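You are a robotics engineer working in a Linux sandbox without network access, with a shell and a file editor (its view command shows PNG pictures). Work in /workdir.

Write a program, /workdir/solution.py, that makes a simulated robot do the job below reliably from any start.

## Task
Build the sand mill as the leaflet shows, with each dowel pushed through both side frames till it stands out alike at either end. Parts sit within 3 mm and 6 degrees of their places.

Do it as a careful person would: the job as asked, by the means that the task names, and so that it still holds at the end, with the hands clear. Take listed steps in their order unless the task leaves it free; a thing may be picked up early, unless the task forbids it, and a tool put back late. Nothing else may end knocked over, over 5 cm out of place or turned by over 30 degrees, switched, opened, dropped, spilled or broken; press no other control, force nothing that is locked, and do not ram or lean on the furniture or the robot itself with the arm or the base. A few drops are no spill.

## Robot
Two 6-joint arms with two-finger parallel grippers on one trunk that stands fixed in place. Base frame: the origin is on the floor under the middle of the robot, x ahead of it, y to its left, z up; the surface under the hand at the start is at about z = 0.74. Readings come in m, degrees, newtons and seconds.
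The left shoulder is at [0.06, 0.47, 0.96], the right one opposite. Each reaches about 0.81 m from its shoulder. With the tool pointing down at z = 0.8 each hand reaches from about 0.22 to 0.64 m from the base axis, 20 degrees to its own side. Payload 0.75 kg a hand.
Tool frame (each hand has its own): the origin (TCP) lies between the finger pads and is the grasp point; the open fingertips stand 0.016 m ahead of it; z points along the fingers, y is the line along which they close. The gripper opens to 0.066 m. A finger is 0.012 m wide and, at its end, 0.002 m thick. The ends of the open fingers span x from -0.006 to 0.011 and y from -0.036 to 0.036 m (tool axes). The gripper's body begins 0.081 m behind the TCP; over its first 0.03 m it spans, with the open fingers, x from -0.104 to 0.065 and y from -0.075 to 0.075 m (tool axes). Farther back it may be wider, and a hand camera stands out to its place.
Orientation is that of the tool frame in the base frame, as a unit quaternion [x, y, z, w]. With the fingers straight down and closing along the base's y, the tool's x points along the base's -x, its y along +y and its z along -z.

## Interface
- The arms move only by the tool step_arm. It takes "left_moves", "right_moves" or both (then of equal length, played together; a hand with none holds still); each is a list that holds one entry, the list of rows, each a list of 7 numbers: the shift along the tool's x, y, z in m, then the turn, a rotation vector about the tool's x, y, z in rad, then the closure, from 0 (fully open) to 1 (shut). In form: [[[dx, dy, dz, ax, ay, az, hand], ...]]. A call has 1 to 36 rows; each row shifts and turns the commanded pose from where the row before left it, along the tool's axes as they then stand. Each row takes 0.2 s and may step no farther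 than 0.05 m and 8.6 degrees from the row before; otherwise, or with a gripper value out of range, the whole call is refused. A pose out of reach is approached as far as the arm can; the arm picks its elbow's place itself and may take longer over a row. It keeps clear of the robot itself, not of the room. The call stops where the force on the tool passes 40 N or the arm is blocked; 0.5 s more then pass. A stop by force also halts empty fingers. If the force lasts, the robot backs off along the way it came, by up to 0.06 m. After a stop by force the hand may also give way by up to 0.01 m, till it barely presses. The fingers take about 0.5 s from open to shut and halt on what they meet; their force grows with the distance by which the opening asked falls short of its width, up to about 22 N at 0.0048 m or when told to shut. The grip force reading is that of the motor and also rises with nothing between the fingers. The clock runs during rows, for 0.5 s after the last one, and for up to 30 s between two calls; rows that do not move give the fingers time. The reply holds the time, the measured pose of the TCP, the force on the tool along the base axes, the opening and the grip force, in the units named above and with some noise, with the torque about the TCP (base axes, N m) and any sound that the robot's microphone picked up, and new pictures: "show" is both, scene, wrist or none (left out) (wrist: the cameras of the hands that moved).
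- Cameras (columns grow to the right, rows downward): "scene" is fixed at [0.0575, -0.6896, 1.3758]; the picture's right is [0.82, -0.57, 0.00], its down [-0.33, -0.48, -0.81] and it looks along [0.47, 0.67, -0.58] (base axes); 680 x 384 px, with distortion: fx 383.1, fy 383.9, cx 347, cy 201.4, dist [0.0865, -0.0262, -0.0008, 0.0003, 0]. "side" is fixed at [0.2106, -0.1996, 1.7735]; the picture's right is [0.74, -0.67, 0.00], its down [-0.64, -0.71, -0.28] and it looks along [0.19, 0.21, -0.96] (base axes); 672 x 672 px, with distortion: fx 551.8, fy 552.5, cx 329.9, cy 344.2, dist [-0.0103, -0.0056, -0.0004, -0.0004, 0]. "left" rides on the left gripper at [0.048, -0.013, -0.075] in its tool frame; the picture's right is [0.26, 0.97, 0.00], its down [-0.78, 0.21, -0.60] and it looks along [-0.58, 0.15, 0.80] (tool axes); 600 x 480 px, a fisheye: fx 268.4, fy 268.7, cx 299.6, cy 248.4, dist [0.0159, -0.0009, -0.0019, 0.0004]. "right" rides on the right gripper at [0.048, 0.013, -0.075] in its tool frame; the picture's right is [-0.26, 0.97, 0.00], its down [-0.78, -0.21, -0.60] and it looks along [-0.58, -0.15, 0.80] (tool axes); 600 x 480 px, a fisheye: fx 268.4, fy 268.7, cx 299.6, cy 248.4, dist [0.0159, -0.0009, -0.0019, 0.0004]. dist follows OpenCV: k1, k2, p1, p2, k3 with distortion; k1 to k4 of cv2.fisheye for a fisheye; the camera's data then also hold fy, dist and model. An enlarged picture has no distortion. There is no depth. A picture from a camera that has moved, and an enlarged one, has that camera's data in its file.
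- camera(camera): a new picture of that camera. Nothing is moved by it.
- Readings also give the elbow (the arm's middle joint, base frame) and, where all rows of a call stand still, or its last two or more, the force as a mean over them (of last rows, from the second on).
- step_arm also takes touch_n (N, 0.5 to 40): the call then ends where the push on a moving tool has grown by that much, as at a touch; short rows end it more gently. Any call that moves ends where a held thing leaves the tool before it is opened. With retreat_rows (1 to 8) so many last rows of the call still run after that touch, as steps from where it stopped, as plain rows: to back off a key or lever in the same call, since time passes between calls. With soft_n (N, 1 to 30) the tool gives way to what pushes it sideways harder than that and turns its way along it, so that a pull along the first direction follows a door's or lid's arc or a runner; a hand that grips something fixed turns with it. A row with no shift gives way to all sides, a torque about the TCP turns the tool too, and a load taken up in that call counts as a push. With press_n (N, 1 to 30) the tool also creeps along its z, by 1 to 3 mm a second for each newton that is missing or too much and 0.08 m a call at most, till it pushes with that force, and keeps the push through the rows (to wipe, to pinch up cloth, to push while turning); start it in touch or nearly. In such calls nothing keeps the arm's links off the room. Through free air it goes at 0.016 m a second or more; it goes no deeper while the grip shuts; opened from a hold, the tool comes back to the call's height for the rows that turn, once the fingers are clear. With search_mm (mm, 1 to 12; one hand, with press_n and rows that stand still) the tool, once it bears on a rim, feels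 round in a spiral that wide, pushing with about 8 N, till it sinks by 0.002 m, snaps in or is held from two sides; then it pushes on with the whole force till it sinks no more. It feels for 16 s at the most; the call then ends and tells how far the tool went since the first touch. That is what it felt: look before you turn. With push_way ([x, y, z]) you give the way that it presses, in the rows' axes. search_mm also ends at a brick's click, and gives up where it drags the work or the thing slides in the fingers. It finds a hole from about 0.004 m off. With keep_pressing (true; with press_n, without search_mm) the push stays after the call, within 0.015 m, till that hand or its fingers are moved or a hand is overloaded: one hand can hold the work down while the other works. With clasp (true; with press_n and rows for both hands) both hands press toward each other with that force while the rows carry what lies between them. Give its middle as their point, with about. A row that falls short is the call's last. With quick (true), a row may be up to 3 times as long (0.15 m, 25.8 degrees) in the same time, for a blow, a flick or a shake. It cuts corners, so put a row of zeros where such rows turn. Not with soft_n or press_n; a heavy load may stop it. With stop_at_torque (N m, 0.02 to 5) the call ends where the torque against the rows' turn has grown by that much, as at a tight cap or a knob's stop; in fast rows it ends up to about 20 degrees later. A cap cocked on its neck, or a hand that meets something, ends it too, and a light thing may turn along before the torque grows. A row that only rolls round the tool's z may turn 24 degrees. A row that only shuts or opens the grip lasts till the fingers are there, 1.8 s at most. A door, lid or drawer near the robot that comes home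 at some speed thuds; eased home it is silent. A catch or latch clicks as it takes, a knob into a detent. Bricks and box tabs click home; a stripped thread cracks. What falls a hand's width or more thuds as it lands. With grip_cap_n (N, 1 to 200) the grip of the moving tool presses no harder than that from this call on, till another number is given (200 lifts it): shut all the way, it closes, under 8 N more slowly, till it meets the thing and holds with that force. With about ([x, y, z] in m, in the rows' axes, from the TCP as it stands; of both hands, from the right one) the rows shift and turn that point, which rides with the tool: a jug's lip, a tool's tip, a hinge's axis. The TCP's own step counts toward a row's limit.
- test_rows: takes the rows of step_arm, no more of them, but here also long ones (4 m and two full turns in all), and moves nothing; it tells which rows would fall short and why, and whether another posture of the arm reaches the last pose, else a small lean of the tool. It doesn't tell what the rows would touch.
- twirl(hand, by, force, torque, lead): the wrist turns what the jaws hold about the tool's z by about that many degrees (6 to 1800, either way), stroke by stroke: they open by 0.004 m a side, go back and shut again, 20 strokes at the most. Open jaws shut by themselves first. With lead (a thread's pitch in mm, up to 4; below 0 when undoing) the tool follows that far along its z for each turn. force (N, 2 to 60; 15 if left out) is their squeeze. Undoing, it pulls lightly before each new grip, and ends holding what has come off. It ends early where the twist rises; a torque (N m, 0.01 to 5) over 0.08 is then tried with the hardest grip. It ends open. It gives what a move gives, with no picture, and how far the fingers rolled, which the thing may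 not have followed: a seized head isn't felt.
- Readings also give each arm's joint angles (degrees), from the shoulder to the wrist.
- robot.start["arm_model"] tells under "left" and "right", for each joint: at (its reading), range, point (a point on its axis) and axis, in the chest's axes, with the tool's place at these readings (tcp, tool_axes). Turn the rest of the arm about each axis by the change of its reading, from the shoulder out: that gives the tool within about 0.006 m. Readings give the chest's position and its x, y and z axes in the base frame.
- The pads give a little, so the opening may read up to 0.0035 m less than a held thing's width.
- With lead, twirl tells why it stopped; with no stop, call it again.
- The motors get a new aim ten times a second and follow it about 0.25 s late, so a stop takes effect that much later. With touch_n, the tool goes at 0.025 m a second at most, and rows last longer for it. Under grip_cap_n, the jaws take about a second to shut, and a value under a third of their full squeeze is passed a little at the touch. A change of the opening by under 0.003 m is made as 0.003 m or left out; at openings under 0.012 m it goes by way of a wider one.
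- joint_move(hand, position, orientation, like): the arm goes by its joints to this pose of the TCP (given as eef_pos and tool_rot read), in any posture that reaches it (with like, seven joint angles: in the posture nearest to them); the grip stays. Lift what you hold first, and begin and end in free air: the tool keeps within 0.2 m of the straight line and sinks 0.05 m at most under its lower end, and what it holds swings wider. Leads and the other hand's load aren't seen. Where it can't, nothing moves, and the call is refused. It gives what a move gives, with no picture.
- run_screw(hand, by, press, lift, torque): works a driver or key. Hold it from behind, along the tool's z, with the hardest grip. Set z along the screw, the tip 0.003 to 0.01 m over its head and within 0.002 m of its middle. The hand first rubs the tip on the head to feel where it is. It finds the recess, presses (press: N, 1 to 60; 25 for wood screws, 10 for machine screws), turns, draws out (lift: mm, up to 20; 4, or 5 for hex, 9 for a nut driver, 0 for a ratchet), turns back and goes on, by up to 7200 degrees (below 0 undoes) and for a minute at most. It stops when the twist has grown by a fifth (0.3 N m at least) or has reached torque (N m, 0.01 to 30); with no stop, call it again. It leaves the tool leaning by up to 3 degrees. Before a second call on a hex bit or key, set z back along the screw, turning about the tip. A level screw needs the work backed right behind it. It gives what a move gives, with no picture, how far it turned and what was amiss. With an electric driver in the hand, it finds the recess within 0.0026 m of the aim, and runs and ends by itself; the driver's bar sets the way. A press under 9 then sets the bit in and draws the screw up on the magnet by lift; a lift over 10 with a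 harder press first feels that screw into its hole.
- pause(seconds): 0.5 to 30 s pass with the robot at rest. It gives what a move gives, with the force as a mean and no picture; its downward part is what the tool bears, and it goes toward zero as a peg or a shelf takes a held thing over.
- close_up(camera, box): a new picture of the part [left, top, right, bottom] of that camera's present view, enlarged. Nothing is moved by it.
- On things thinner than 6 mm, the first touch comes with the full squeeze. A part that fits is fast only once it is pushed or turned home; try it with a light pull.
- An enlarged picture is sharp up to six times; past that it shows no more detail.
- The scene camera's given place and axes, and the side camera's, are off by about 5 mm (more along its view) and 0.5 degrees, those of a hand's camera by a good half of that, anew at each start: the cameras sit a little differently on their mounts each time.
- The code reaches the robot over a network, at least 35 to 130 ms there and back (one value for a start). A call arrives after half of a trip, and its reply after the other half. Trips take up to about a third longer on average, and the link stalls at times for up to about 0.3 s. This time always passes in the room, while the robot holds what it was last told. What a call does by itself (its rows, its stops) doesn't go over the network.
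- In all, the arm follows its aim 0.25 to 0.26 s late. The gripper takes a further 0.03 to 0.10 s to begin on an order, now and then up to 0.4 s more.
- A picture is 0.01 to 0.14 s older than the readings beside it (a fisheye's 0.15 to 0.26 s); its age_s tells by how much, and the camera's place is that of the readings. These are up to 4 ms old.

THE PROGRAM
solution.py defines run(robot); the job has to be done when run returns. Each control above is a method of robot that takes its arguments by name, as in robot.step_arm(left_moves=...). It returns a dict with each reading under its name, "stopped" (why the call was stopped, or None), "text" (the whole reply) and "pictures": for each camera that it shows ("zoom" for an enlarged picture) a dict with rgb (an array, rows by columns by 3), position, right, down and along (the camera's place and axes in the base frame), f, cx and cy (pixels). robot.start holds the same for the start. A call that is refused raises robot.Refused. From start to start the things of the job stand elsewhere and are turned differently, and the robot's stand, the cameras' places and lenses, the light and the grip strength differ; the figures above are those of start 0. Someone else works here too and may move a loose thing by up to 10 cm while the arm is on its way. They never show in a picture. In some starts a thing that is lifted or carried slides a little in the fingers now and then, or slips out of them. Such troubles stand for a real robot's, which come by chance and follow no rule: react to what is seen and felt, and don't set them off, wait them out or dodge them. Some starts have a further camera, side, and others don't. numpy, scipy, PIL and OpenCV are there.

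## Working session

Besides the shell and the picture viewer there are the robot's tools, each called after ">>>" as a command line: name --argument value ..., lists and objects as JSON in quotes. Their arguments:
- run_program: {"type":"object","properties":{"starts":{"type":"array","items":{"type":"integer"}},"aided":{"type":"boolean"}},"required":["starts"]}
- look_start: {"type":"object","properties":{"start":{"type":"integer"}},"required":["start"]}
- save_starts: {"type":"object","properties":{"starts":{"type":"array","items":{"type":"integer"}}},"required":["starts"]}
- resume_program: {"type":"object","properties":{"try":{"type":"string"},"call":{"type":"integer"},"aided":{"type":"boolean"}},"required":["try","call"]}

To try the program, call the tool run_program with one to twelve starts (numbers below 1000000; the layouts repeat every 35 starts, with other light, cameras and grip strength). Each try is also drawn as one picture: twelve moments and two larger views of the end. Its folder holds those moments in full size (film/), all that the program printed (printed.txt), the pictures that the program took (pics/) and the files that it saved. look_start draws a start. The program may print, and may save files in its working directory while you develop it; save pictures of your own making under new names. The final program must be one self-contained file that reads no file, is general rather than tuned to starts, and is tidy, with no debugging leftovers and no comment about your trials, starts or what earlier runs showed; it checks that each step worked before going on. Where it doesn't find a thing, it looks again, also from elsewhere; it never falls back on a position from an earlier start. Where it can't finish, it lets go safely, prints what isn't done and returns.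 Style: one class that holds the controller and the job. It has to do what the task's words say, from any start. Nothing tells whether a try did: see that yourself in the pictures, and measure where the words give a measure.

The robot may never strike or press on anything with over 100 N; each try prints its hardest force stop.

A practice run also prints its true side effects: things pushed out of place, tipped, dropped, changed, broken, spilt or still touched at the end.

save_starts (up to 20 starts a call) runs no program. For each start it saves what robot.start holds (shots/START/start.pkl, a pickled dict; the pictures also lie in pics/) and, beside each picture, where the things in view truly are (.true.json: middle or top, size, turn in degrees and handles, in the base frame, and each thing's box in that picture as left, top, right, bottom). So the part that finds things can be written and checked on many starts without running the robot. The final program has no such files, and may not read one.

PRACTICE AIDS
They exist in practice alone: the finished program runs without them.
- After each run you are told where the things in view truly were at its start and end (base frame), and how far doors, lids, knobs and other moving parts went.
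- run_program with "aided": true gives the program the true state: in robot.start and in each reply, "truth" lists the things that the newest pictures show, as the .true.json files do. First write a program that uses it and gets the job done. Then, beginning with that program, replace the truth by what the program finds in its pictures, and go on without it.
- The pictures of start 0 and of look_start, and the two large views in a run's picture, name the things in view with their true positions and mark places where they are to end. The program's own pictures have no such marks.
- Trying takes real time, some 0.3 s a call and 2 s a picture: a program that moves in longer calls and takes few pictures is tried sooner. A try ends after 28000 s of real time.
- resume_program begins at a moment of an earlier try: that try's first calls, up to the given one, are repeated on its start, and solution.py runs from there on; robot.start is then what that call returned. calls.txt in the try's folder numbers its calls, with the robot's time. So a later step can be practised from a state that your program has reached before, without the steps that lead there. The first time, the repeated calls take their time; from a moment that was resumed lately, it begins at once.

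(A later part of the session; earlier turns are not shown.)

```bash
cd /workdir && wc -l src/*.py dev/*.py
```

```text
    85 src/a_head.py
   221 src/b_shapes.py
   242 src/c_vision.py
   173 src/d_arm.py
    70 src/d_holds.py
   205 src/e_core.py
   103 src/f_sight.py
   116 src/g_plan.py
   126 src/h_handle.py
   176 src/i_job.py
     6 dev/build.py
    16 dev/fit0.py
    91 dev/harness.py
   101 dev/kin.py
    35 dev/lib.py
    15 dev/mont.py
    14 dev/ortho.py
    15 dev/show.py
    13 dev/truth.py
    30 dev/x_job.py
    18 dev/x_servo.py
    24 dev/x_survey.py
  1895 total
```

```bash
cd /workdir && cat src/a_head.py src/b_shapes.py
```

```text
"""Builds the sand mill with two arms and their hand cameras.

Pictures are matched against models of the parts. One Kalman filter keeps the poses of all parts
together with the errors of both arms, so that each picture also calibrates the arm that took it.
"""
import cv2
import numpy as np
from scipy.sparse.csgraph import dijkstra
from scipy.spatial import ConvexHull
from scipy.spatial.transform import Rotation

cv2.setNumThreads(1)
MM = 1e-3
DEG = np.pi / 180
X, Y, Z = np.eye(3)
TABLE_TOP = 0.74


# ---------------------------------------------------------------- rigid motions
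# Poses are 4 x 4 matrices; most of these functions also take stacks of them.

def spin(axis, angle):
    """The turn about axis 0, 1 or 2."""
    turn = np.zeros(np.shape(angle) + (3, 3))
    a, b = (axis + 1) % 3, (axis + 2) % 3
    turn[..., axis, axis] = 1
    turn[..., a, a] = turn[..., b, b] = np.cos(angle)
    turn[..., b, a] = np.sin(angle)
    turn[..., a, b] = -turn[..., b, a]
    return turn


def pose(place=(0, 0, 0), turn=np.eye(3)):
    T = np.zeros(np.broadcast_shapes(np.shape(place)[:-1], turn.shape[:-2]) + (4, 4))
    T[..., :3, :3], T[..., :3, 3], T[..., 3, 3] = turn, place, 1
    return T


def shift(x=0, y=0, z=0):
    """A pure shift, given in millimetres."""
    return pose(np.stack(np.broadcast_arrays(x, y, z), -1) * MM)


def about(axis, degrees):
    return pose(turn=spin(axis, np.asarray(degrees) * DEG))


def inv(T):
    back = np.swapaxes(T[..., :3, :3], -1, -2)
    return pose(-(back @ T[..., :3, 3:])[..., 0], back)


def apply(T, points):
    moved = np.asarray(points) @ np.swapaxes(T[..., :3, :3], -1, -2)
    return moved + (T[..., :3, 3] if np.ndim(points) == 1 else T[..., None, :3, 3])


def exp(step):
    """The pose of a six-vector of shift and rotation vector."""
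    return pose(step[..., :3], Rotation.from_rotvec(step[..., 3:]).as_matrix())


def log(T):
    return np.concatenate([T[..., :3, 3], Rotation.from_matrix(T[..., :3, :3]).as_rotvec()], -1)


def adjoint(T):
    """Maps a small motion given in T's own axes to the axes that T is given in."""
    A = np.zeros((6, 6))
    A[:3, :3] = A[3:, 3:] = T[:3, :3]
    A[:3, 3:] = np.cross(T[:3, 3], T[:3, :3].T).T
    return A


def norm(v):
    return np.sqrt(np.einsum("...i,...i", v, v))


def unit(v):
    return v / np.maximum(norm(v), 1e-12)[..., None]


def spread(mm, degrees):
    """A six-by-six covariance from deviations of place and turn (one value or three each)."""
    return np.diag(np.r_[np.broadcast_to(mm, 3) * MM, np.broadcast_to(degrees, 3) * DEG] ** 2)


# ---------------------------------------------------------------- shapes of the parts
# Drawn in millimetres. A shape has samples of its edges (place, direction, and for each of the
# two faces that meet there its normal, width and material), cones for outlines that depend on
# the view, and convex solids for hiding and for clearance.

TABLE, TEAL, WOOD, BROWN, BLUE, YELLOW, RED, ORANGE, GREEN, WHITE, BEECH = range(11)
UPRIGHT = about(0, 90)


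def edge_rows(points, along, face_a, face_b):
    columns = [points, along]
    for normal, width, material in (face_a, face_b):
        columns += [normal, [width], [material]]
    return np.hstack([np.broadcast_to(c, (len(points), np.shape(c)[-1])) for c in columns])


def straight_edge(a, b, face_a, face_b, gap=3.0):
    a, b = np.array(a, float), np.array(b, float)
    count = max(1, round(np.linalg.norm(b - a) / gap))
    share = (np.arange(count)[:, None] + 1) / (count + 1)
    return edge_rows(a + share * (b - a), unit(b - a), face_a, face_b)


def round_edge(centre, radius, face_a, face_b, count=24):
    """A circle about z; each face's normal is given as (outward, upward)."""
    angle = (np.arange(count) + 0.5) * 2 * np.pi / count
    out = np.c_[np.cos(angle), np.sin(angle), 0 * angle]
    faces = [(unit(out * n[0] + Z * n[1]), w, m) for n, w, m in (face_a, face_b)]
    return edge_rows(centre + radius * out, np.cross(Z, out), *faces)


def cut_edges(path, levels, depth, face, side, width=10, gap=3.0):
    """Edges of a flat part along a path that has the material on its left; levels: (z, facing)."""
    rows = []
    for a, b in zip(path, path[1:]):
        out = unit(np.array([b[1] - a[1], a[0] - b[0], 0.0]))
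        for z, facing in levels:
            rows.append(straight_edge((*a, z), (*b, z), (Z * facing, width, face), (out, depth, side), gap))
    return rows


def outline(x0, x1, y0, y1, radius=0):
    if not radius:
        return [(x0, y0), (x1, y0), (x1, y1), (x0, y1), (x0, y0)]
    corners = [(x1 - radius, y0 + radius), (x1 - radius, y1 - radius),
               (x0 + radius, y1 - radius), (x0 + radius, y0 + radius)]
    path = [(x + radius * np.cos(a), y + radius * np.sin(a))
            for k, (x, y) in enumerate(corners) for a in (90 * k + np.arange(-90, 1, 30)) * DEG]
    return path + path[:1]


def window(x0, x1, y0, y1):
    return outline(x0, x1, y0, y1)[::-1]


def block(x0, x1, y0, y1, z0, z1):
    return np.array([(x, y, z) for x in (x0, x1) for y in (y0, y1) for z in (z0, z1)], float)


def turned(*profile, sides=12):
    return np.array([(r * np.cos(a), r * np.sin(a), z)
                     for r, z in profile for a in np.arange(sides) * 2 * np.pi / sides])


def solid(corners):
    """A convex body in metres, as its corners, its planes and a ball around it."""
    planes = np.unique(ConvexHull(corners).equations.round(7), axis=0)
    middle = (corners.min(0) + corners.max(0)) / 2
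    return {"corners": corners, "planes": planes, "middle": middle,
            "radius": np.linalg.norm(corners - middle, axis=1).max()}


def shape(rows, solids, cones=(), stand=np.eye(4), bulk=None, rounded=False):
    """Bulk is what others have to keep clear of: one box or cylinder around each of these bodies."""
    edges = np.vstack(rows) if rows else np.zeros((0, 16))
    for first in (0, 3, 6, 11):
        edges[:, first:first + 3] = edges[:, first:first + 3] @ stand[:3, :3].T
    edges[:, [0, 1, 2, 9, 14]] *= MM
    middles, sizes, points = [], [], []
    for corners in bulk or solids:
        middle, half = (corners.max(0) + corners.min(0)) / 2, np.ptp(corners, axis=0) / 2
        grid = np.stack(np.meshgrid(*[np.linspace(-1, 1, 2 + int(h / 11)) for h in half]), -1).reshape(-1, 3)
        grid = grid[np.abs(grid).max(1) == 1]
        if rounded:
            grid[:, :2] = unit(grid[:, :2]) * np.abs(grid[:, :2]).max(1, keepdims=True)
        middles.append(middle)
        sizes.append([*half, half[0] * rounded])
        points.append(middle + grid * half)
    return {"edges": edges, "cones": cones, "stand": stand, "solids": [solid(apply(stand, s) * MM) for s in solids],
            "boxes": stand @ pose(np.array(middles) * MM), "sizes": np.array(sizes) * MM,
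            "points": apply(stand, np.vstack(points) * MM)}


def base_shape():
    rim = outline(-102, 102, -56, 56, 10)
    rows = cut_edges(rim, [(0, 1)], 18, TEAL, BROWN, gap=5) + cut_edges(rim, [(-18, -1)], 18, WOOD, BROWN, gap=10)
    rows += cut_edges(window(-54.6, 54.6, -19.6, 19.6), [(0, 1)], 12, TEAL, BROWN, gap=4)
    for x in (-74, 74):
        for y in (-25, 25):
            rows += cut_edges(window(x - 12.2, x + 12.2, y - 3.2, y + 3.2), [(0, 1)], 6, TEAL, BROWN)
    walls = [(-100, 100, 19.6, 55), (-100, 100, -55, -19.6), (54.6, 101, -50, 50), (-101, -54.6, -50, 50)]
    return shape(rows, [block(*w, -18, 0) for w in walls] + [block(-55, 55, -20, 20, -18, -12)])


def tray_shape():
    rim = outline(-54, 54, -19, 19)
    rows = cut_edges(rim, [(26.5, 1)], 26, WHITE, WHITE, width=2.5) + cut_edges(rim, [(1, -1)], 26, WHITE, WHITE, gap=6)
    rows += cut_edges(window(-51.4, 51.4, -16.4, 16.4), [(26.5, 1)], 24, WHITE, WHITE, width=2.5, gap=5)
    rows += [straight_edge((x, y, 0), (x, y, 27), (X * np.sign(x), 30, WHITE), (Y * np.sign(y), 30, WHITE))
             for x, y in rim[:4]]
    walls = [(-54, 54, 16.5, 19), (-54, 54, -19, -16.5), (51.5, 54, -19, 19), (-54, -51.5, -19, 19)]
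    return shape(rows, [block(*w, 0, 27) for w in walls] + [block(-54, 54, -19, 19, 0, 2.5)])


def frame_shape():
    paths = [[(-86, 161), (-86, 140), (-90, 140), (-90, 0), (-86, 0), (-86, -6)],
             [(-62, -6), (-62, 0), (62, 0), (62, -6)],
             [(86, -6), (86, 0), (90, 0), (90, 140), (86, 140), (86, 161)],
             [(62, 161), (62, 140), (58, 140), (58, 67), (0, 67), (0, 107), (-58, 107),
              (-58, 140), (-62, 140), (-62, 161)],
             window(-58, 58, 16, 36), window(-58, -13, 49, 77)]
    rows = [r for path in paths for r in cut_edges(path, [(3, 1), (-3, -1)], 6, WOOD, BROWN, gap=4)]
    solids = [block(-58, 58, 0, 16, -3, 3), block(-58, 58, 36, 49, -3, 3), block(-13, 58, 49, 67, -3, 3),
              block(-13, 0, 67, 77, -3, 3), block(-58, 0, 77, 107, -3, 3)]
    for x, height in HOLES.values():
        rows += [round_edge((x, height, 3 * s), 5.3, ((0, s), 6, WOOD), ((-1, 0), 6, BROWN), 16) for s in (1, -1)]
    for x in (-74, 74):
        solids += [block(x - 16, x + 16, 0, 140, -3, 3),
                   np.vstack([block(x - 12, x + 12, -6, 161, -3, 3), block(x - 9, x + 9, -11, 167, -1, 1)])]
        for end, up in ((167, 1), (-11, -1)):
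            rows += [straight_edge((x - 9, end, s), (x + 9, end, s), (unit(Z * 3 * s + Y * up), 6, WOOD),
                                   (Y * up, 2, WOOD)) for s in (1, -1)]
    return shape(rows, solids, stand=UPRIGHT)


def deck_shape():
    pad = outline(54, 94, -36, 36, 6)
    half = [(54, -27)] + pad[12:16] + pad[:12] + [(54, 27), (-54, 27)]
    rows = []
    for s in (1, -1):
        path = [(s * x, s * y) for x, y in half]
        rows += cut_edges(path, [(6, 1)], 6, BLUE, BROWN, gap=4) + cut_edges(path, [(0, -1)], 6, WOOD, BROWN, gap=8)
        for y in (-25, 25):
            rows += cut_edges(window(74 * s - 12.3, 74 * s + 12.3, y - 3.3, y + 3.3), [(6, 1)], 6, BLUE, BROWN, 7)
    rows.append(round_edge((-14, 0, 6), 17.3, ((0, 1), 9, BLUE), ((-1, 0), 6, BROWN), 32))
    pieces = [(-55, 55, 17, 27), (-55, 55, -27, -17), (-55, -29, -17, 17), (1, 55, -17, 17), (55, 93, -35, 35), (-93, -55, -35, 35)]
    return shape(rows, [block(*piece, 0, 6) for piece in pieces])


def turned_shape(profile, rims, material, solids, stand=np.eye(4), rows=(), bulk=None):
    """A part turned about z. The profile (radius, height) runs up its outside and down its inside."""
    faces = [((z1 - z0, r0 - r1), np.hypot(r1 - r0, z1 - z0), material)
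             for (r0, z0), (r1, z1) in zip(profile, profile[1:])]
    rows = list(rows) + [round_edge((0, 0, profile[k][1]), profile[k][0], faces[k - 1], faces[k],
                                    max(16, int(1.6 * profile[k][0]))) for k in rims]
    cones = [(*a, *b, material) for a, b in zip(profile, profile[1:]) if b[1] > a[1] + 2]
    return shape(rows, solids, cones, stand, bulk, rounded=True)


def dowel_shape():
    profile = [(0, -48), (3.5, -48), (5, -45), (5, 45), (3.5, 48), (0, 48)]
    return turned_shape(profile, (1, 4), BEECH, [turned(*profile[1:5], sides=8)], UPRIGHT)


def hopper_shape():
    profile = [(0, 0), (15, 0), (17, 3), (17, 12), (20, 12), (27, 28), (27, 44), (24, 44), (24, 28)]
    return turned_shape(profile, (1, 6, 7), ORANGE, [turned(*profile[1:4]), turned(*profile[4:7], sides=16)])


def sieve_shape():
    profile = [(0, 0), (21.5, 0), (23.5, 3), (23.5, 7), (27, 7), (27, 21), (24, 21), (24, 9)]
    return turned_shape(profile, (1, 4, 5, 6), GREEN, [turned(*profile[1:4]), turned(*profile[4:6], sides=16)])


def wheel_shape(colour):
    """Eight paddles on a hub. The clear discs beside them hardly show in a picture."""
    rows, hub = [], turned((10, -20), (10, 20), sides=8)
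    solids = [hub]
    for k in range(8):
        out, across = spin(2, 45 * k * DEG)[:, :2].T
        for s in (1, -1):
            flank, tip = (across * s, 15, colour), (out, 2, colour)
            inner, outer = 13 * out + 1.1 * s * across, 27.7 * out + 1.1 * s * across
            rows.append(straight_edge(outer - 17 * Z, outer + 17 * Z, flank, tip, 4))
            rows += [straight_edge(inner + 17 * e * Z, outer + 17 * e * Z, flank, (e * Z, 2, colour), 4) for e in (1, -1)]
        solids.append(block(0, 27.7, -1.1, 1.1, -17, 17) @ spin(2, 45 * k * DEG).T)
    profile = [(5.5, -18), (7, -20), (10, -20), (10, 20), (7, 20), (5.5, 18)]
    wheel = turned_shape(profile, (2, 3), colour, solids, UPRIGHT, rows, [hub, turned((28, -19), (28, 19))])
    return dict(wheel, cones=())


def board_shape(length, width, thick, radius, height):
    rim = outline(-length / 2, length / 2, -width / 2, width / 2, radius)
    rows = cut_edges(rim, [(thick, 1), (0, -1)], thick, WOOD, BROWN, gap=6)
    return shape(rows, [block(1 - length / 2, length / 2 - 1, 1 - width / 2, width / 2 - 1, 0, thick)],
                 bulk=[block(-length / 2, length / 2, -width / 2, width / 2, 0, height)])


def rest_shape():
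    """The dowels' rest: a board between two notched rails."""
    rails = [(-90, 90, 25, 31), (-90, 90, -31, -25)]
    tops = [outline(max(x - 16, -88), min(x + 16, 88), y - 3, y + 3) for x in range(-88, 89, 44) for y in (-28, 28)]
    rows = [row for top in tops for row in cut_edges(top, [(16, 1)], 12, BROWN, WOOD, 6, 5)[::2]]
    rows += [straight_edge((x, -25, 4), (x, 25, 4), (Z, 20, WOOD), (X * np.sign(x), 4, BROWN), 6) for x in (-88, 88)]
    return shape(rows, [block(-88, 88, -25, 25, 0, 4)] + [block(*rail, 0, 9) for rail in rails],
                 bulk=[block(-88, 88, -25, 25, 0, 4)] + [block(*rail, 0, 16) for rail in rails])


def leaflet_shape():
    rows = cut_edges(outline(0, 350, -206.5, 206.5), [(0, 1)], 1, WHITE, WHITE, width=20, gap=12)
    return shape(rows, [block(0, 350, -206, 206, -12, 0)], stand=about(1, -43))


HOLES = {"low axle": (25, 55), "high axle": (-25, 95), "low pin": (74, 152), "high pin": (-74, 152)}
SHAPES = {"base": base_shape(), "tray": tray_shape(), "frame": frame_shape(), "deck": deck_shape(),
          "dowel": dowel_shape(), "hopper": hopper_shape(), "sieve": sieve_shape(),
          "yellow": wheel_shape(YELLOW), "red": wheel_shape(RED), "rack": board_shape(196, 96, 18, 8, 18),
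          "cradle": board_shape(160, 60, 4, 5, 10), "rest": rest_shape(), "leaflet": leaflet_shape(),
          "prop": shape([], [block(-60, 60, -25, 25, 0, 11)])}
```

```bash
cd /workdir && cat src/c_vision.py src/d_arm.py
```

```text
# ---------------------------------------------------------------- pictures

# Each material's colour beside the table's, as log(red / green), log(blue / green) and log(brightness);
# then the direction in which its saturation varies, and the deviations along it, across it and in brightness.
COLOURS = np.float32([
    [0.00, 0.00, -0.05, 0, 0.03, 0.03, 0.25],
    [-0.62, -0.13, -0.27, 0, 0.16, 0.04, 0.22],
    [0.25, -0.38, -0.15, -58, 0.10, 0.04, 0.33],
    [0.29, -0.30, -0.95, -52, 0.16, 0.07, 0.38],
    [-0.18, 0.43, -0.53, -50, 0.12, 0.06, 0.22],
    [0.29, -1.25, -0.35, -86, 0.55, 0.05, 0.32],
    [1.08, -0.07, -0.80, 0, 0.42, 0.06, 0.36],
    [0.66, -0.72, -0.50, -68, 0.45, 0.09, 0.45],
    [-0.62, -0.62, -0.80, 45, 0.36, 0.10, 0.50],
    [0.12, -0.14, -0.05, -50, 0.05, 0.03, 0.30],
    [0.34, -0.49, -0.28, -60, 0.09, 0.04, 0.38]])
WHITENING = np.float32(spin(2, -COLOURS[:, 3] * DEG) / COLOURS[:, 4:, None])


def tones(rgb):
    """The three colour measures of each pixel."""
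    level = np.log(cv2.GaussianBlur(rgb.astype(np.float32), (0, 0), 0.6) + 10)
    return cv2.transform(level, np.float32([[1, -1, 0], [0, -1, 1], [0.3, 0.5, 0.2]]))


def likeness(tone, material):
    """From 0 to 1: how well these colours suit the material (one for all, or one each)."""
    off = tone - COLOURS[material, :3]
    off = np.einsum("ijk,ik->ij", WHITENING[material], off) if np.ndim(material) else off @ WHITENING[material].T
    return 1 / (1 + np.einsum("...i,...i", off, off) / 8) ** 2


def project(picture, points):
    """Pixels of points that are given in the camera's axes."""
    x, y, z = np.moveaxis(points, -1, 0)
    k = picture.get("dist")
    if picture.get("model") == "fisheye":
        side = np.maximum(np.hypot(x, y), 1e-9)
        angle = np.arctan2(side, z)
        scale = angle * np.polyval([*k[::-1], 1], angle ** 2) / side
        x, y = x * scale, y * scale
    else:
        x, y = x / np.maximum(z, 1e-3), y / np.maximum(z, 1e-3)
        if k is not None:
            r2 = np.minimum(x * x + y * y, 2)
            scale = np.polyval([k[4], k[1], k[0], 1], r2)
            x, y = (x * scale + 2 * k[2] * x * y + k[3] * (r2 + 2 * x * x),
                    y * scale + 2 * k[3] * x * y + k[2] * (r2 + 2 * y * y))
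    return np.stack([x * picture["f"] + picture["cx"], y * picture.get("fy", picture["f"]) + picture["cy"]], -1)


def rays(picture, pixels):
    """Unit directions, in the camera's axes, through these pixels."""
    flat = (np.asarray(pixels, float) - [picture["cx"], picture["cy"]]) / [picture["f"], picture.get("fy", picture["f"])]
    k = picture.get("dist")
    if picture.get("model") == "fisheye":
        angle = seen = np.linalg.norm(flat, axis=-1, keepdims=True)
        for _ in range(3):
            angle = seen / np.polyval([*k[::-1], 1], angle ** 2)
        return np.concatenate([unit(flat) * np.sin(angle), np.cos(angle)], -1)
    true = flat
    for _ in range(0 if k is None else 4):
        true = flat / np.polyval([k[4], k[1], k[0], 1], (true ** 2).sum(-1, keepdims=True))
    return unit(np.concatenate([true, np.ones_like(true[..., :1])], -1))


def in_view(picture, points, border=4):
    pixels = project(picture, points)
    size = np.array(picture["rgb"].shape[1::-1])
    ahead = points[..., 2] > 0.4 * np.linalg.norm(points, axis=-1)
    return ahead & (pixels >= border).all(-1) & (pixels < size - border).all(-1)


def hidden(points, bodies):
    """Which points (camera's axes) lie behind one of the bodies: (solids, pose, margin)."""
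    behind = np.zeros(len(points), bool)
    ways = unit(points)
    for solids, T, margin in bodies:
        eye = -T[:3, 3] @ T[:3, :3]
        for body in solids:
            middle = apply(T, body["middle"])
            along = ways @ middle
            near = np.flatnonzero((middle @ middle - along ** 2 < (body["radius"] + max(margin, 0)) ** 2) & ~behind)
            if not len(near):
                continue
            normals = body["planes"][:, :3]
            rate = points[near] @ T[:3, :3] @ normals.T
            cross = (margin - body["planes"][:, 3] - normals @ eye) / np.where(rate == 0, 1e-12, rate)
            enter = np.where(rate < 0, cross, 0).max(1)
            leave = np.where(rate >= 0, cross, 1).min(1)
            behind[near] = enter < np.minimum(leave, 1)
    return behind


def cone_edges(form, eye):
    """Edge samples along the outlines that a turned part shows to an eye (in the part's axes)."""
    stand = form["stand"][:3, :3]
    eye = eye @ stand / MM
    rows = [form["edges"]]
    for r0, z0, r1, z1, material in form["cones"]:
        slope = (r1 - r0) / (z1 - z0)
        cosine = (r0 + slope * (eye[2] - z0)) / max(np.hypot(eye[0], eye[1]), 1e-6)
        for s in (1, -1) if abs(cosine) < 0.98 else ():
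            out, across = spin(2, np.arctan2(eye[1], eye[0]) + s * np.arccos(cosine))[:, :2].T
            normal = unit(out - slope * Z)
            front, back = (stand @ (normal - 0.2 * s * across), 6 * r0 * MM, material), (
                stand @ (normal + 0.2 * s * across), 0, material)
            line = straight_edge(stand @ (r0 * out + z0 * Z), stand @ (r1 * out + z1 * Z), front, back, 2)
            line[:, :3] *= MM
            rows.append(line)
    return np.vstack(rows)


def marks(picture, form, T, bodies, most=500):
    """The edge samples that a part at pose T (camera's axes) shows in a picture."""
    eye = -T[:3, 3] @ T[:3, :3]
    edges = cone_edges(form, eye)
    sight = eye - edges[:, :3]
    faces = edges[:, 6:].reshape(-1, 2, 5)
    across = unit(np.cross(edges[:, 3:6], sight))
    facing = np.einsum("ijk,ik->ij", faces[..., :3], sight) > 0
    inward = unit(np.einsum("ijk,ijk->ij", faces[..., :3], faces[:, ::-1, :3])[..., None] * faces[..., :3]
                  - faces[:, ::-1, :3])
    reach = np.einsum("ijk,ik->ij", inward, across) * faces[..., 3]
    width = np.abs(reach) * facing * picture["f"] / np.linalg.norm(sight, axis=1)[:, None]
    points = apply(T, edges[:, :3])
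    keep = np.flatnonzero((width.max(1) > 2) & in_view(picture, points))
    keep = keep[~hidden(points[keep], [(form["solids"], T, -0.3 * MM), *bodies])]
    if len(keep) < 16:
        return None
    keep = keep[np.linspace(0, len(keep) - 1, min(most, len(keep))).astype(int)]
    edges, faces, points, width = edges[keep], faces[keep], points[keep], width[keep]
    index, first = np.arange(len(keep)), width.argmax(1)
    pixel = project(picture, points)
    rate = np.stack([project(picture, points + 1e-5 * axis) - pixel for axis in T[:3, :3].T], -1) / 1e-5
    along = unit(np.einsum("ijk,ik->ij", rate, edges[:, 3:6]))
    normal = np.c_[along[:, 1], -along[:, 0]]
    push = np.einsum("ij,ijk->ik", normal, rate)
    away = -np.sign(np.einsum("ij,ij->i", push, inward[keep, first]))[:, None]
    push, other = push * away, width[index, 1 - first]
    return {"point": edges[:, :3], "pixel": pixel, "normal": normal * away,
            "rate": np.c_[push, np.cross(edges[:, :3], push)],
            "inner": faces[index, first, 4].astype(int),
            "outer": np.where(other > 3, faces[index, 1 - first, 4], -1).astype(int),
            "weight": np.where((other > 0.5) & (other < 2.5), 0.4, 1.0)}


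def edge_scores(picture, seen, reach):
    """Across each edge sample, pixel by pixel: how much it looks like that edge, and the exact offset."""
    normal = seen["normal"]
    steps = np.arange(-reach - 3, reach + 4)[None, :, None]
    line = seen["pixel"][:, None] + steps * normal[:, None]
    tone = sum(cv2.remap(picture["tone"], (line + k * (normal[:, ::-1] * [1, -1])[:, None]).astype(np.float32),
                         None, cv2.INTER_LINEAR, borderMode=cv2.BORDER_REPLICATE) for k in (-1.5, 0, 1.5)) / 3
    level = np.exp(tone @ np.float32([[0.7, -0.3, -0.3], [-0.2, -0.2, 0.8], [1, 1, 1]]))
    change = np.linalg.norm(level[:, 2:] - level[:, :-2], axis=2)
    before, here, after = change[:, 1:-3], change[:, 2:-2], change[:, 3:-1]
    peak = (here >= before) & (here > after)
    offset = np.arange(-reach, reach + 1) + peak * (after - before) / np.maximum(2 * (2 * here - before - after), 1e-6)
    row, at = np.nonzero(peak & (here > 0.02))
    inner = likeness((tone[row, at + 1] + tone[row, at]) / 2, seen["inner"][row])
    outside = (tone[row, at + 5] + tone[row, at + 6]) / 2
    outer = np.where(seen["outer"][row] >= 0, likeness(outside, seen["outer"][row]), 0.6)
    contrast = (here[row, at] / np.linalg.norm(level[row, at + 3], axis=1)) ** 2
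    score = np.zeros(here.shape, np.float32)
    score[row, at] = contrast / (contrast + 0.06 ** 2) * np.minimum(2 * inner, 1) * np.minimum(0.15 + 1.7 * outer, 1)
    return score, offset


def soften(score, width):
    """Lets each peak reach sideways, falling off over about that many pixels."""
    soft = score.copy()
    for k in range(1, min(int(2 * width) + 1, score.shape[1])):
        fall = np.float32(np.exp(-0.5 * (k / width) ** 2))
        np.maximum(soft[:, k:], score[:, :-k] * fall, out=soft[:, k:])
        np.maximum(soft[:, :-k], score[:, k:] * fall, out=soft[:, :-k])
    return soft


def best_step(seen, score, root, dice):
    """The small motion, drawn from the spread root @ root.T, that lays most samples on edges."""
    reach = score.shape[1] // 2
    rate = (seen["rate"] @ root).astype(np.float32)
    rows = np.arange(len(rate)) * score.shape[1]
    mean, scatter = np.zeros(6), 1.3 * np.eye(6)
    for count in (900, 400, 300, 300):
        tries = mean + dice.standard_normal((count, 6)) @ scatter.T
        tries[0] = mean
        width = np.clip(0.2 * np.linalg.norm(rate @ scatter, axis=1).mean(), 1.0, 6.0)
        at = np.clip(np.rint(tries.astype(np.float32) @ rate.T) + reach, 0, 2 * reach).astype(np.int32)
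        merit = soften(score, width).ravel()[at + rows].mean(1) - 0.002 * (tries ** 2).sum(1)
        elite = tries[np.argsort(-merit)[:16]]
        mean = elite[0]
        scatter = np.linalg.cholesky(0.5 * np.cov(elite.T) + 0.04 * scatter @ scatter.T)
    return root @ mean


def fit(picture, form, T, doubt, bodies=(), seed=0, rounds=3):
    """Lays a part onto a picture, from a guess T (camera's axes) with covariance doubt (part's axes).

    Gives the pose, its squared distance from the guess in deviations, the share of edge samples that were
    found, and what the edges alone say about a small motion from that pose (information matrix and vector)."""
    dice = np.random.default_rng(seed)
    guess, prior = T, np.linalg.inv(doubt)
    root = np.linalg.cholesky(doubt)
    for turn in range(rounds):
        seen = marks(picture, form, T, bodies, 250 if turn < rounds - 1 else 600)
        if seen is None:
            return None
        sway = np.linalg.norm(seen["rate"] @ root, axis=1)
        reach = int(np.clip(3 * np.percentile(sway, 80) + 3, 5, 110))
        score, offset = edge_scores(picture, seen, reach)
        step = best_step(seen, score, root, dice) if reach > 6 else np.zeros(6)
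        rate, index, drift = seen["rate"], np.arange(len(score)), log(inv(guess) @ T)
        for width in (2.5, 1.8, 1.3, 1.0, 0.8, 0.7):
            miss = offset - (rate @ step)[:, None]
            pull = score * np.exp(-0.5 * np.minimum((miss / width) ** 2, 50))
            at = pull.argmax(1)
            weight = pull[index, at] * seen["weight"]
            weight = weight / (0.5 ** 2 * max(1, weight.sum() / 40))
            matrix, vector = (rate.T * weight) @ rate, (rate.T * weight) @ offset[index, at]
            step = np.linalg.solve(matrix + prior, vector - prior @ drift)
        T = T @ exp(step)
        root = np.linalg.cholesky(np.linalg.inv(prior + matrix * 0.003 * 20 ** turn))
    found = score[index, at] * (np.abs(offset[index, at] - rate @ step) < 1.2)
    drift = log(inv(guess) @ T)
    return {"pose": T, "surprise": drift @ prior @ drift, "share": np.average(found, weights=seen["weight"]),
            "count": len(found), "matrix": matrix, "vector": vector - matrix @ step}


def table_tone(picture, tone, camera):
    """The commonest colour among the pixels that look onto the table, the dark gripper aside."""
    grid = np.stack(np.meshgrid(np.linspace(0.27, 0.65, 60), np.linspace(-0.5, 0.5, 120), TABLE_TOP), -1).reshape(-1, 3)
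    points = apply(inv(camera), grid)
    column, row = project(picture, points[in_view(picture, points)]).T.astype(int)
    samples = tone[row, column]
    samples = samples[samples[:, 2] > np.percentile(samples[:, 2], 90) - 0.6]
    some = samples[::max(1, len(samples) // 200)]
    close = norm((samples - some[:, None]) / [0.04, 0.04, 0.15]) < 1
    return samples[close[close.sum(1).argmax()]].mean(0)


# ---------------------------------------------------------------- the arms

HANDS = ("left", "right")
OTHER = {"left": "right", "right": "left"}
SIDE = {"left": 1, "right": -1}
JOINT_SIGNS = {"left": np.array([-1, 1, 1, -1, 1, -1]), "right": np.ones(6)}
# The range that is used: inside the stops, and clear of a straight elbow and a straight wrist.
JOINT_LOW = np.array([-170, -99, 22, -170, 15, -170]) * DEG
JOINT_HIGH = np.array([170, 66, 170, 170, 121, 170]) * DEG
UPPER_ARM, FOREARM, HAND = np.array([0.05955, 0, 0.3]), 0.3, 0.1997
FULL_OPENING = 66
COMPLIANCE = np.array([0.2, 0.165, 0.143, 0.5, 0.5, 0.5]) * DEG


def chain(q):
    """Each joint's axes, the elbow, the wrist and the tool's pose, all seen from the shoulder."""
    turns = [spin(2, q[..., 0])]
    for joint, axis in enumerate((1, 1, 2, 1, 2), 1):
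        turns.append(turns[-1] @ spin(axis, q[..., joint]))
    elbow = turns[1] @ UPPER_ARM
    wrist = elbow + FOREARM * turns[2][..., 2]
    return turns, elbow, wrist, pose(wrist + HAND * turns[5][..., 2], turns[5])


def forward(q):
    return chain(q)[3]


def jacobian(q):
    """How the tool moves, in its own axes, with each joint."""
    turns, elbow, wrist, T = chain(q)
    axes = np.array([turn[:, axis] for turn, axis in zip(turns, (2, 1, 1, 2, 1, 2))])
    levers = T[:3, 3] - np.array([0 * elbow, 0 * elbow, elbow, wrist, wrist, wrist])
    return np.c_[np.cross(axes, levers) @ T[:3, :3], axes @ T[:3, :3]].T


def backward(T):
    """The posture for a pose of the tool; not a number where the arm is too short."""
    wrist = T[..., :3, 3] - HAND * T[..., :3, 2]
    upper, kink = norm(UPPER_ARM), np.arctan2(UPPER_ARM[0], UPPER_ARM[2])
    cosine = (norm(wrist) ** 2 - upper ** 2 - FOREARM ** 2) / (2 * upper * FOREARM)
    bend = np.arccos(np.where(np.abs(cosine) < 1, cosine, np.nan))
    waist = np.arctan2(wrist[..., 1], wrist[..., 0])
    shoulder = (np.arctan2(norm(wrist[..., :2]), wrist[..., 2]) - kink
                - np.arctan2(FOREARM * np.sin(bend), upper + FOREARM * np.cos(bend)))
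    M = spin(1, -shoulder - bend - kink) @ spin(2, -waist) @ T[..., :3, :3]
    return np.stack([waist, shoulder, bend + kink, np.arctan2(M[..., 1, 2], M[..., 0, 2]),
                     np.arccos(np.clip(M[..., 2, 2], -1, 1)), np.arctan2(M[..., 2, 1], -M[..., 2, 0])], -1)


def strain(q):
    """A cost that grows toward the ends of the joints' range; infinite beyond them."""
    room = np.nan_to_num(np.minimum(q - JOINT_LOW, JOINT_HIGH - q), nan=-1)
    near = np.maximum(1 - room / (np.array([20, 12, 25, 25, 20, 25]) * DEG), 0)
    return np.where(room.min(-1) < 0, np.inf, (near ** 2).sum(-1))


def aims_for(q, way):
    """The poses to ask for, so that the soft joints, which sag and stick, come to these postures going that way."""
    turns, elbow, wrist, T = chain(q)
    weights = ((elbow / 2, 7.8, 2), ((elbow + wrist) / 2, 6.9, 4), (0.55 * wrist + 0.45 * T[..., :3, 3], 7.8, 6))
    torque = np.zeros(q.shape)
    for joint, (axis, pivot) in enumerate(((1, 0), (1, elbow), (2, wrist), (1, wrist)), 1):
        for place, weight, joints in weights:
            if joint < joints:
                torque[..., joint] -= weight * np.cross(turns[joint][..., axis], place - pivot)[..., 2]
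    friction = (np.abs(torque) * [0, 0.118, 0.11, 0, 0, 0] + [0.16, 0.03, 0.03, 0.13, 0.2, 0.12]) * DEG
    return forward(q - torque * COMPLIANCE + way * friction)


def finger_section(depth):
    """Across a finger, that many millimetres behind its tip: x from and to, y from and to."""
    half, middle = np.interp(depth, (0, 66, 74), (5.5, 27.5, 19)), np.interp(depth, (0, 66), (3.5, 0.5))
    return middle - half, middle + half, 0.1 * min(depth, 66), np.interp(depth, (0, 49, 66), (2, 23.6, 25.5))


def finger_balls():
    balls = []
    for depth in (1.5, 5, 10, 16, 24, 34, 46, 60, 76):
        x0, x1, y0, y1 = finger_section(depth)
        radius = (y1 - y0) / 2
        count = 1 + int(np.ceil((x1 - x0 - 2 * radius) / (radius + 4)))
        balls += [(x, y0 + radius, 16 - depth, radius) for x in np.linspace(x0 + radius, x1 - radius, count)]
    return np.array(balls)


def finger_shape(sign):
    depths = (0, 20, 49, 66, 88)
    return shape([], [np.vstack([block(*finger_section(d), 16 - d, 16 - d) for d in ends]) * [1, sign, 1]
                      for ends in zip(depths, depths[1:])])


def palm_shape(sign):
    return shape([], [block(-20, 20, -75, 75, -100, -73), block(47, 66, -10 - 13 * sign, 10 - 13 * sign, -95, -75),
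                      block(-104, -55, -21, 21, -133, -90), block(-55, 0, -15, 15, -135, -105),
                      block(-30, 30, -32, 32, -220, -100)])


FINGER_BALLS = finger_balls()
FINGERS = {sign: finger_shape(sign) for sign in (1, -1)}
PALMS = {hand: palm_shape(SIDE[hand]) for hand in HANDS}
LINK = shape([], [block(-30, 45, -35, 35, -20, 300)])
FURNITURE = shape([], [block(100, 1100, -900, 900, 700, 740), block(-200, 172, -620, 620, 770, 835),
                       block(-40, 140, 380, 560, 835, 1000), block(-40, 140, -560, -380, 835, 1000)])


def hand_balls(hand, opening):
    """Balls (x, y, z, radius; tool axes, metres) that fill the gripper, opened that many millimetres."""
    finger = FINGER_BALLS + [0, opening / 2, 0, 0]
    palm = [(x, y, -87, 16) for x in (-7, 7) for y in np.linspace(-62, 62, 7)]
    palm += [(x, y, z, 14) for x in (-91, -68) for y in (-9, 9) for z in (-103, -120)]
    palm += [(56, -13 * SIDE[hand], -85, 16), (33, 0, -88, 9), (-40, 0, -122, 17)]
    palm += [(0, 0, z, 36) for z in (-128, -165, -200)]
    return np.vstack([finger, finger * [1, -1, 1, 1], palm]) * MM


def box_gaps(points, boxes):
    """The distance of each point from the nearest of the boxes (negative inside)."""
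    poses, sizes = boxes
    flat = points.reshape(-1, 3).astype(np.float32)
    low, high = flat.min(0), flat.max(0)
    reach = (np.abs(poses[:, :3, :3]) @ sizes[:, :3, None])[..., 0] + 0.08
    near = ((poses[:, :3, 3] + reach > low) & (poses[:, :3, 3] - reach < high)).all(1)
    gaps = np.full(len(flat), 0.08, np.float32)
    for back, (a, b, c, radius) in zip(inv(poses[near]).astype(np.float32), sizes[near].astype(np.float32)):
        x, y, z = np.abs(back[:3, :3] @ flat.T + back[:3, 3:])
        x, y, z = x - (a - radius), y - (b - radius), z - c
        side = np.hypot(np.maximum(x, 0), np.maximum(y, 0)) + np.minimum(np.maximum(x, y), 0) - radius
        np.minimum(gaps, np.hypot(np.maximum(side, 0), np.maximum(z, 0)) + np.minimum(np.maximum(side, z), 0), gaps)
    return gaps.reshape(points.shape[:-1])


def boxes_of(shapes):
    return np.concatenate([T @ form["boxes"] for form, T in shapes]), np.concatenate([form["sizes"] for form, _ in shapes])


def hand_shapes(hand, tool, opening):
    return [*((FINGERS[s], tool @ shift(y=s * opening / 2)) for s in (1, -1)), (PALMS[hand], tool)]


def pace(path, speed=1.0):
    """The running length of a path of postures, in rows at that share of the full speed."""
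    T = forward(path)
    steps = np.maximum(norm(np.diff(T[:, :3, 3], axis=0)) / 0.036, np.abs(np.diff(path, axis=0)).max(1) / (8 * DEG))
    steps = np.maximum(steps, norm(log(inv(T[:-1]) @ T[1:])[:, 3:]) / (7 * DEG))
    return np.r_[0, np.cumsum(steps)] / speed


def resample(path, lengths, at):
    return np.stack([np.interp(at, lengths, joint) for joint in path.T], -1)


def between(a, b, count):
    return a + np.linspace(0, 1, count)[:, None] * (b - a)


def straight(A, B, count):
    """Poses along the straight line from A to B."""
    share = np.linspace(0, 1, count)[:, None]
    turn = Rotation.from_rotvec(share * log(inv(A) @ B)[3:]).as_matrix()
    return pose(A[:3, 3] + share * (B - A)[:3, 3], A[:3, :3] @ turn)


def pointing(azimuth, tilt, roll):
    """The tool leaning from straight down toward an azimuth; at roll 0 its camera is on the upper side."""
    return about(2, azimuth) @ about(1, -np.asarray(tilt)) @ about(0, 180) @ about(2, roll)


def backing(tool, line):
    """The vector along that line which leads back from the tool."""
    return line * -np.sign(tool[..., :3, 2] @ line)[..., None]
```

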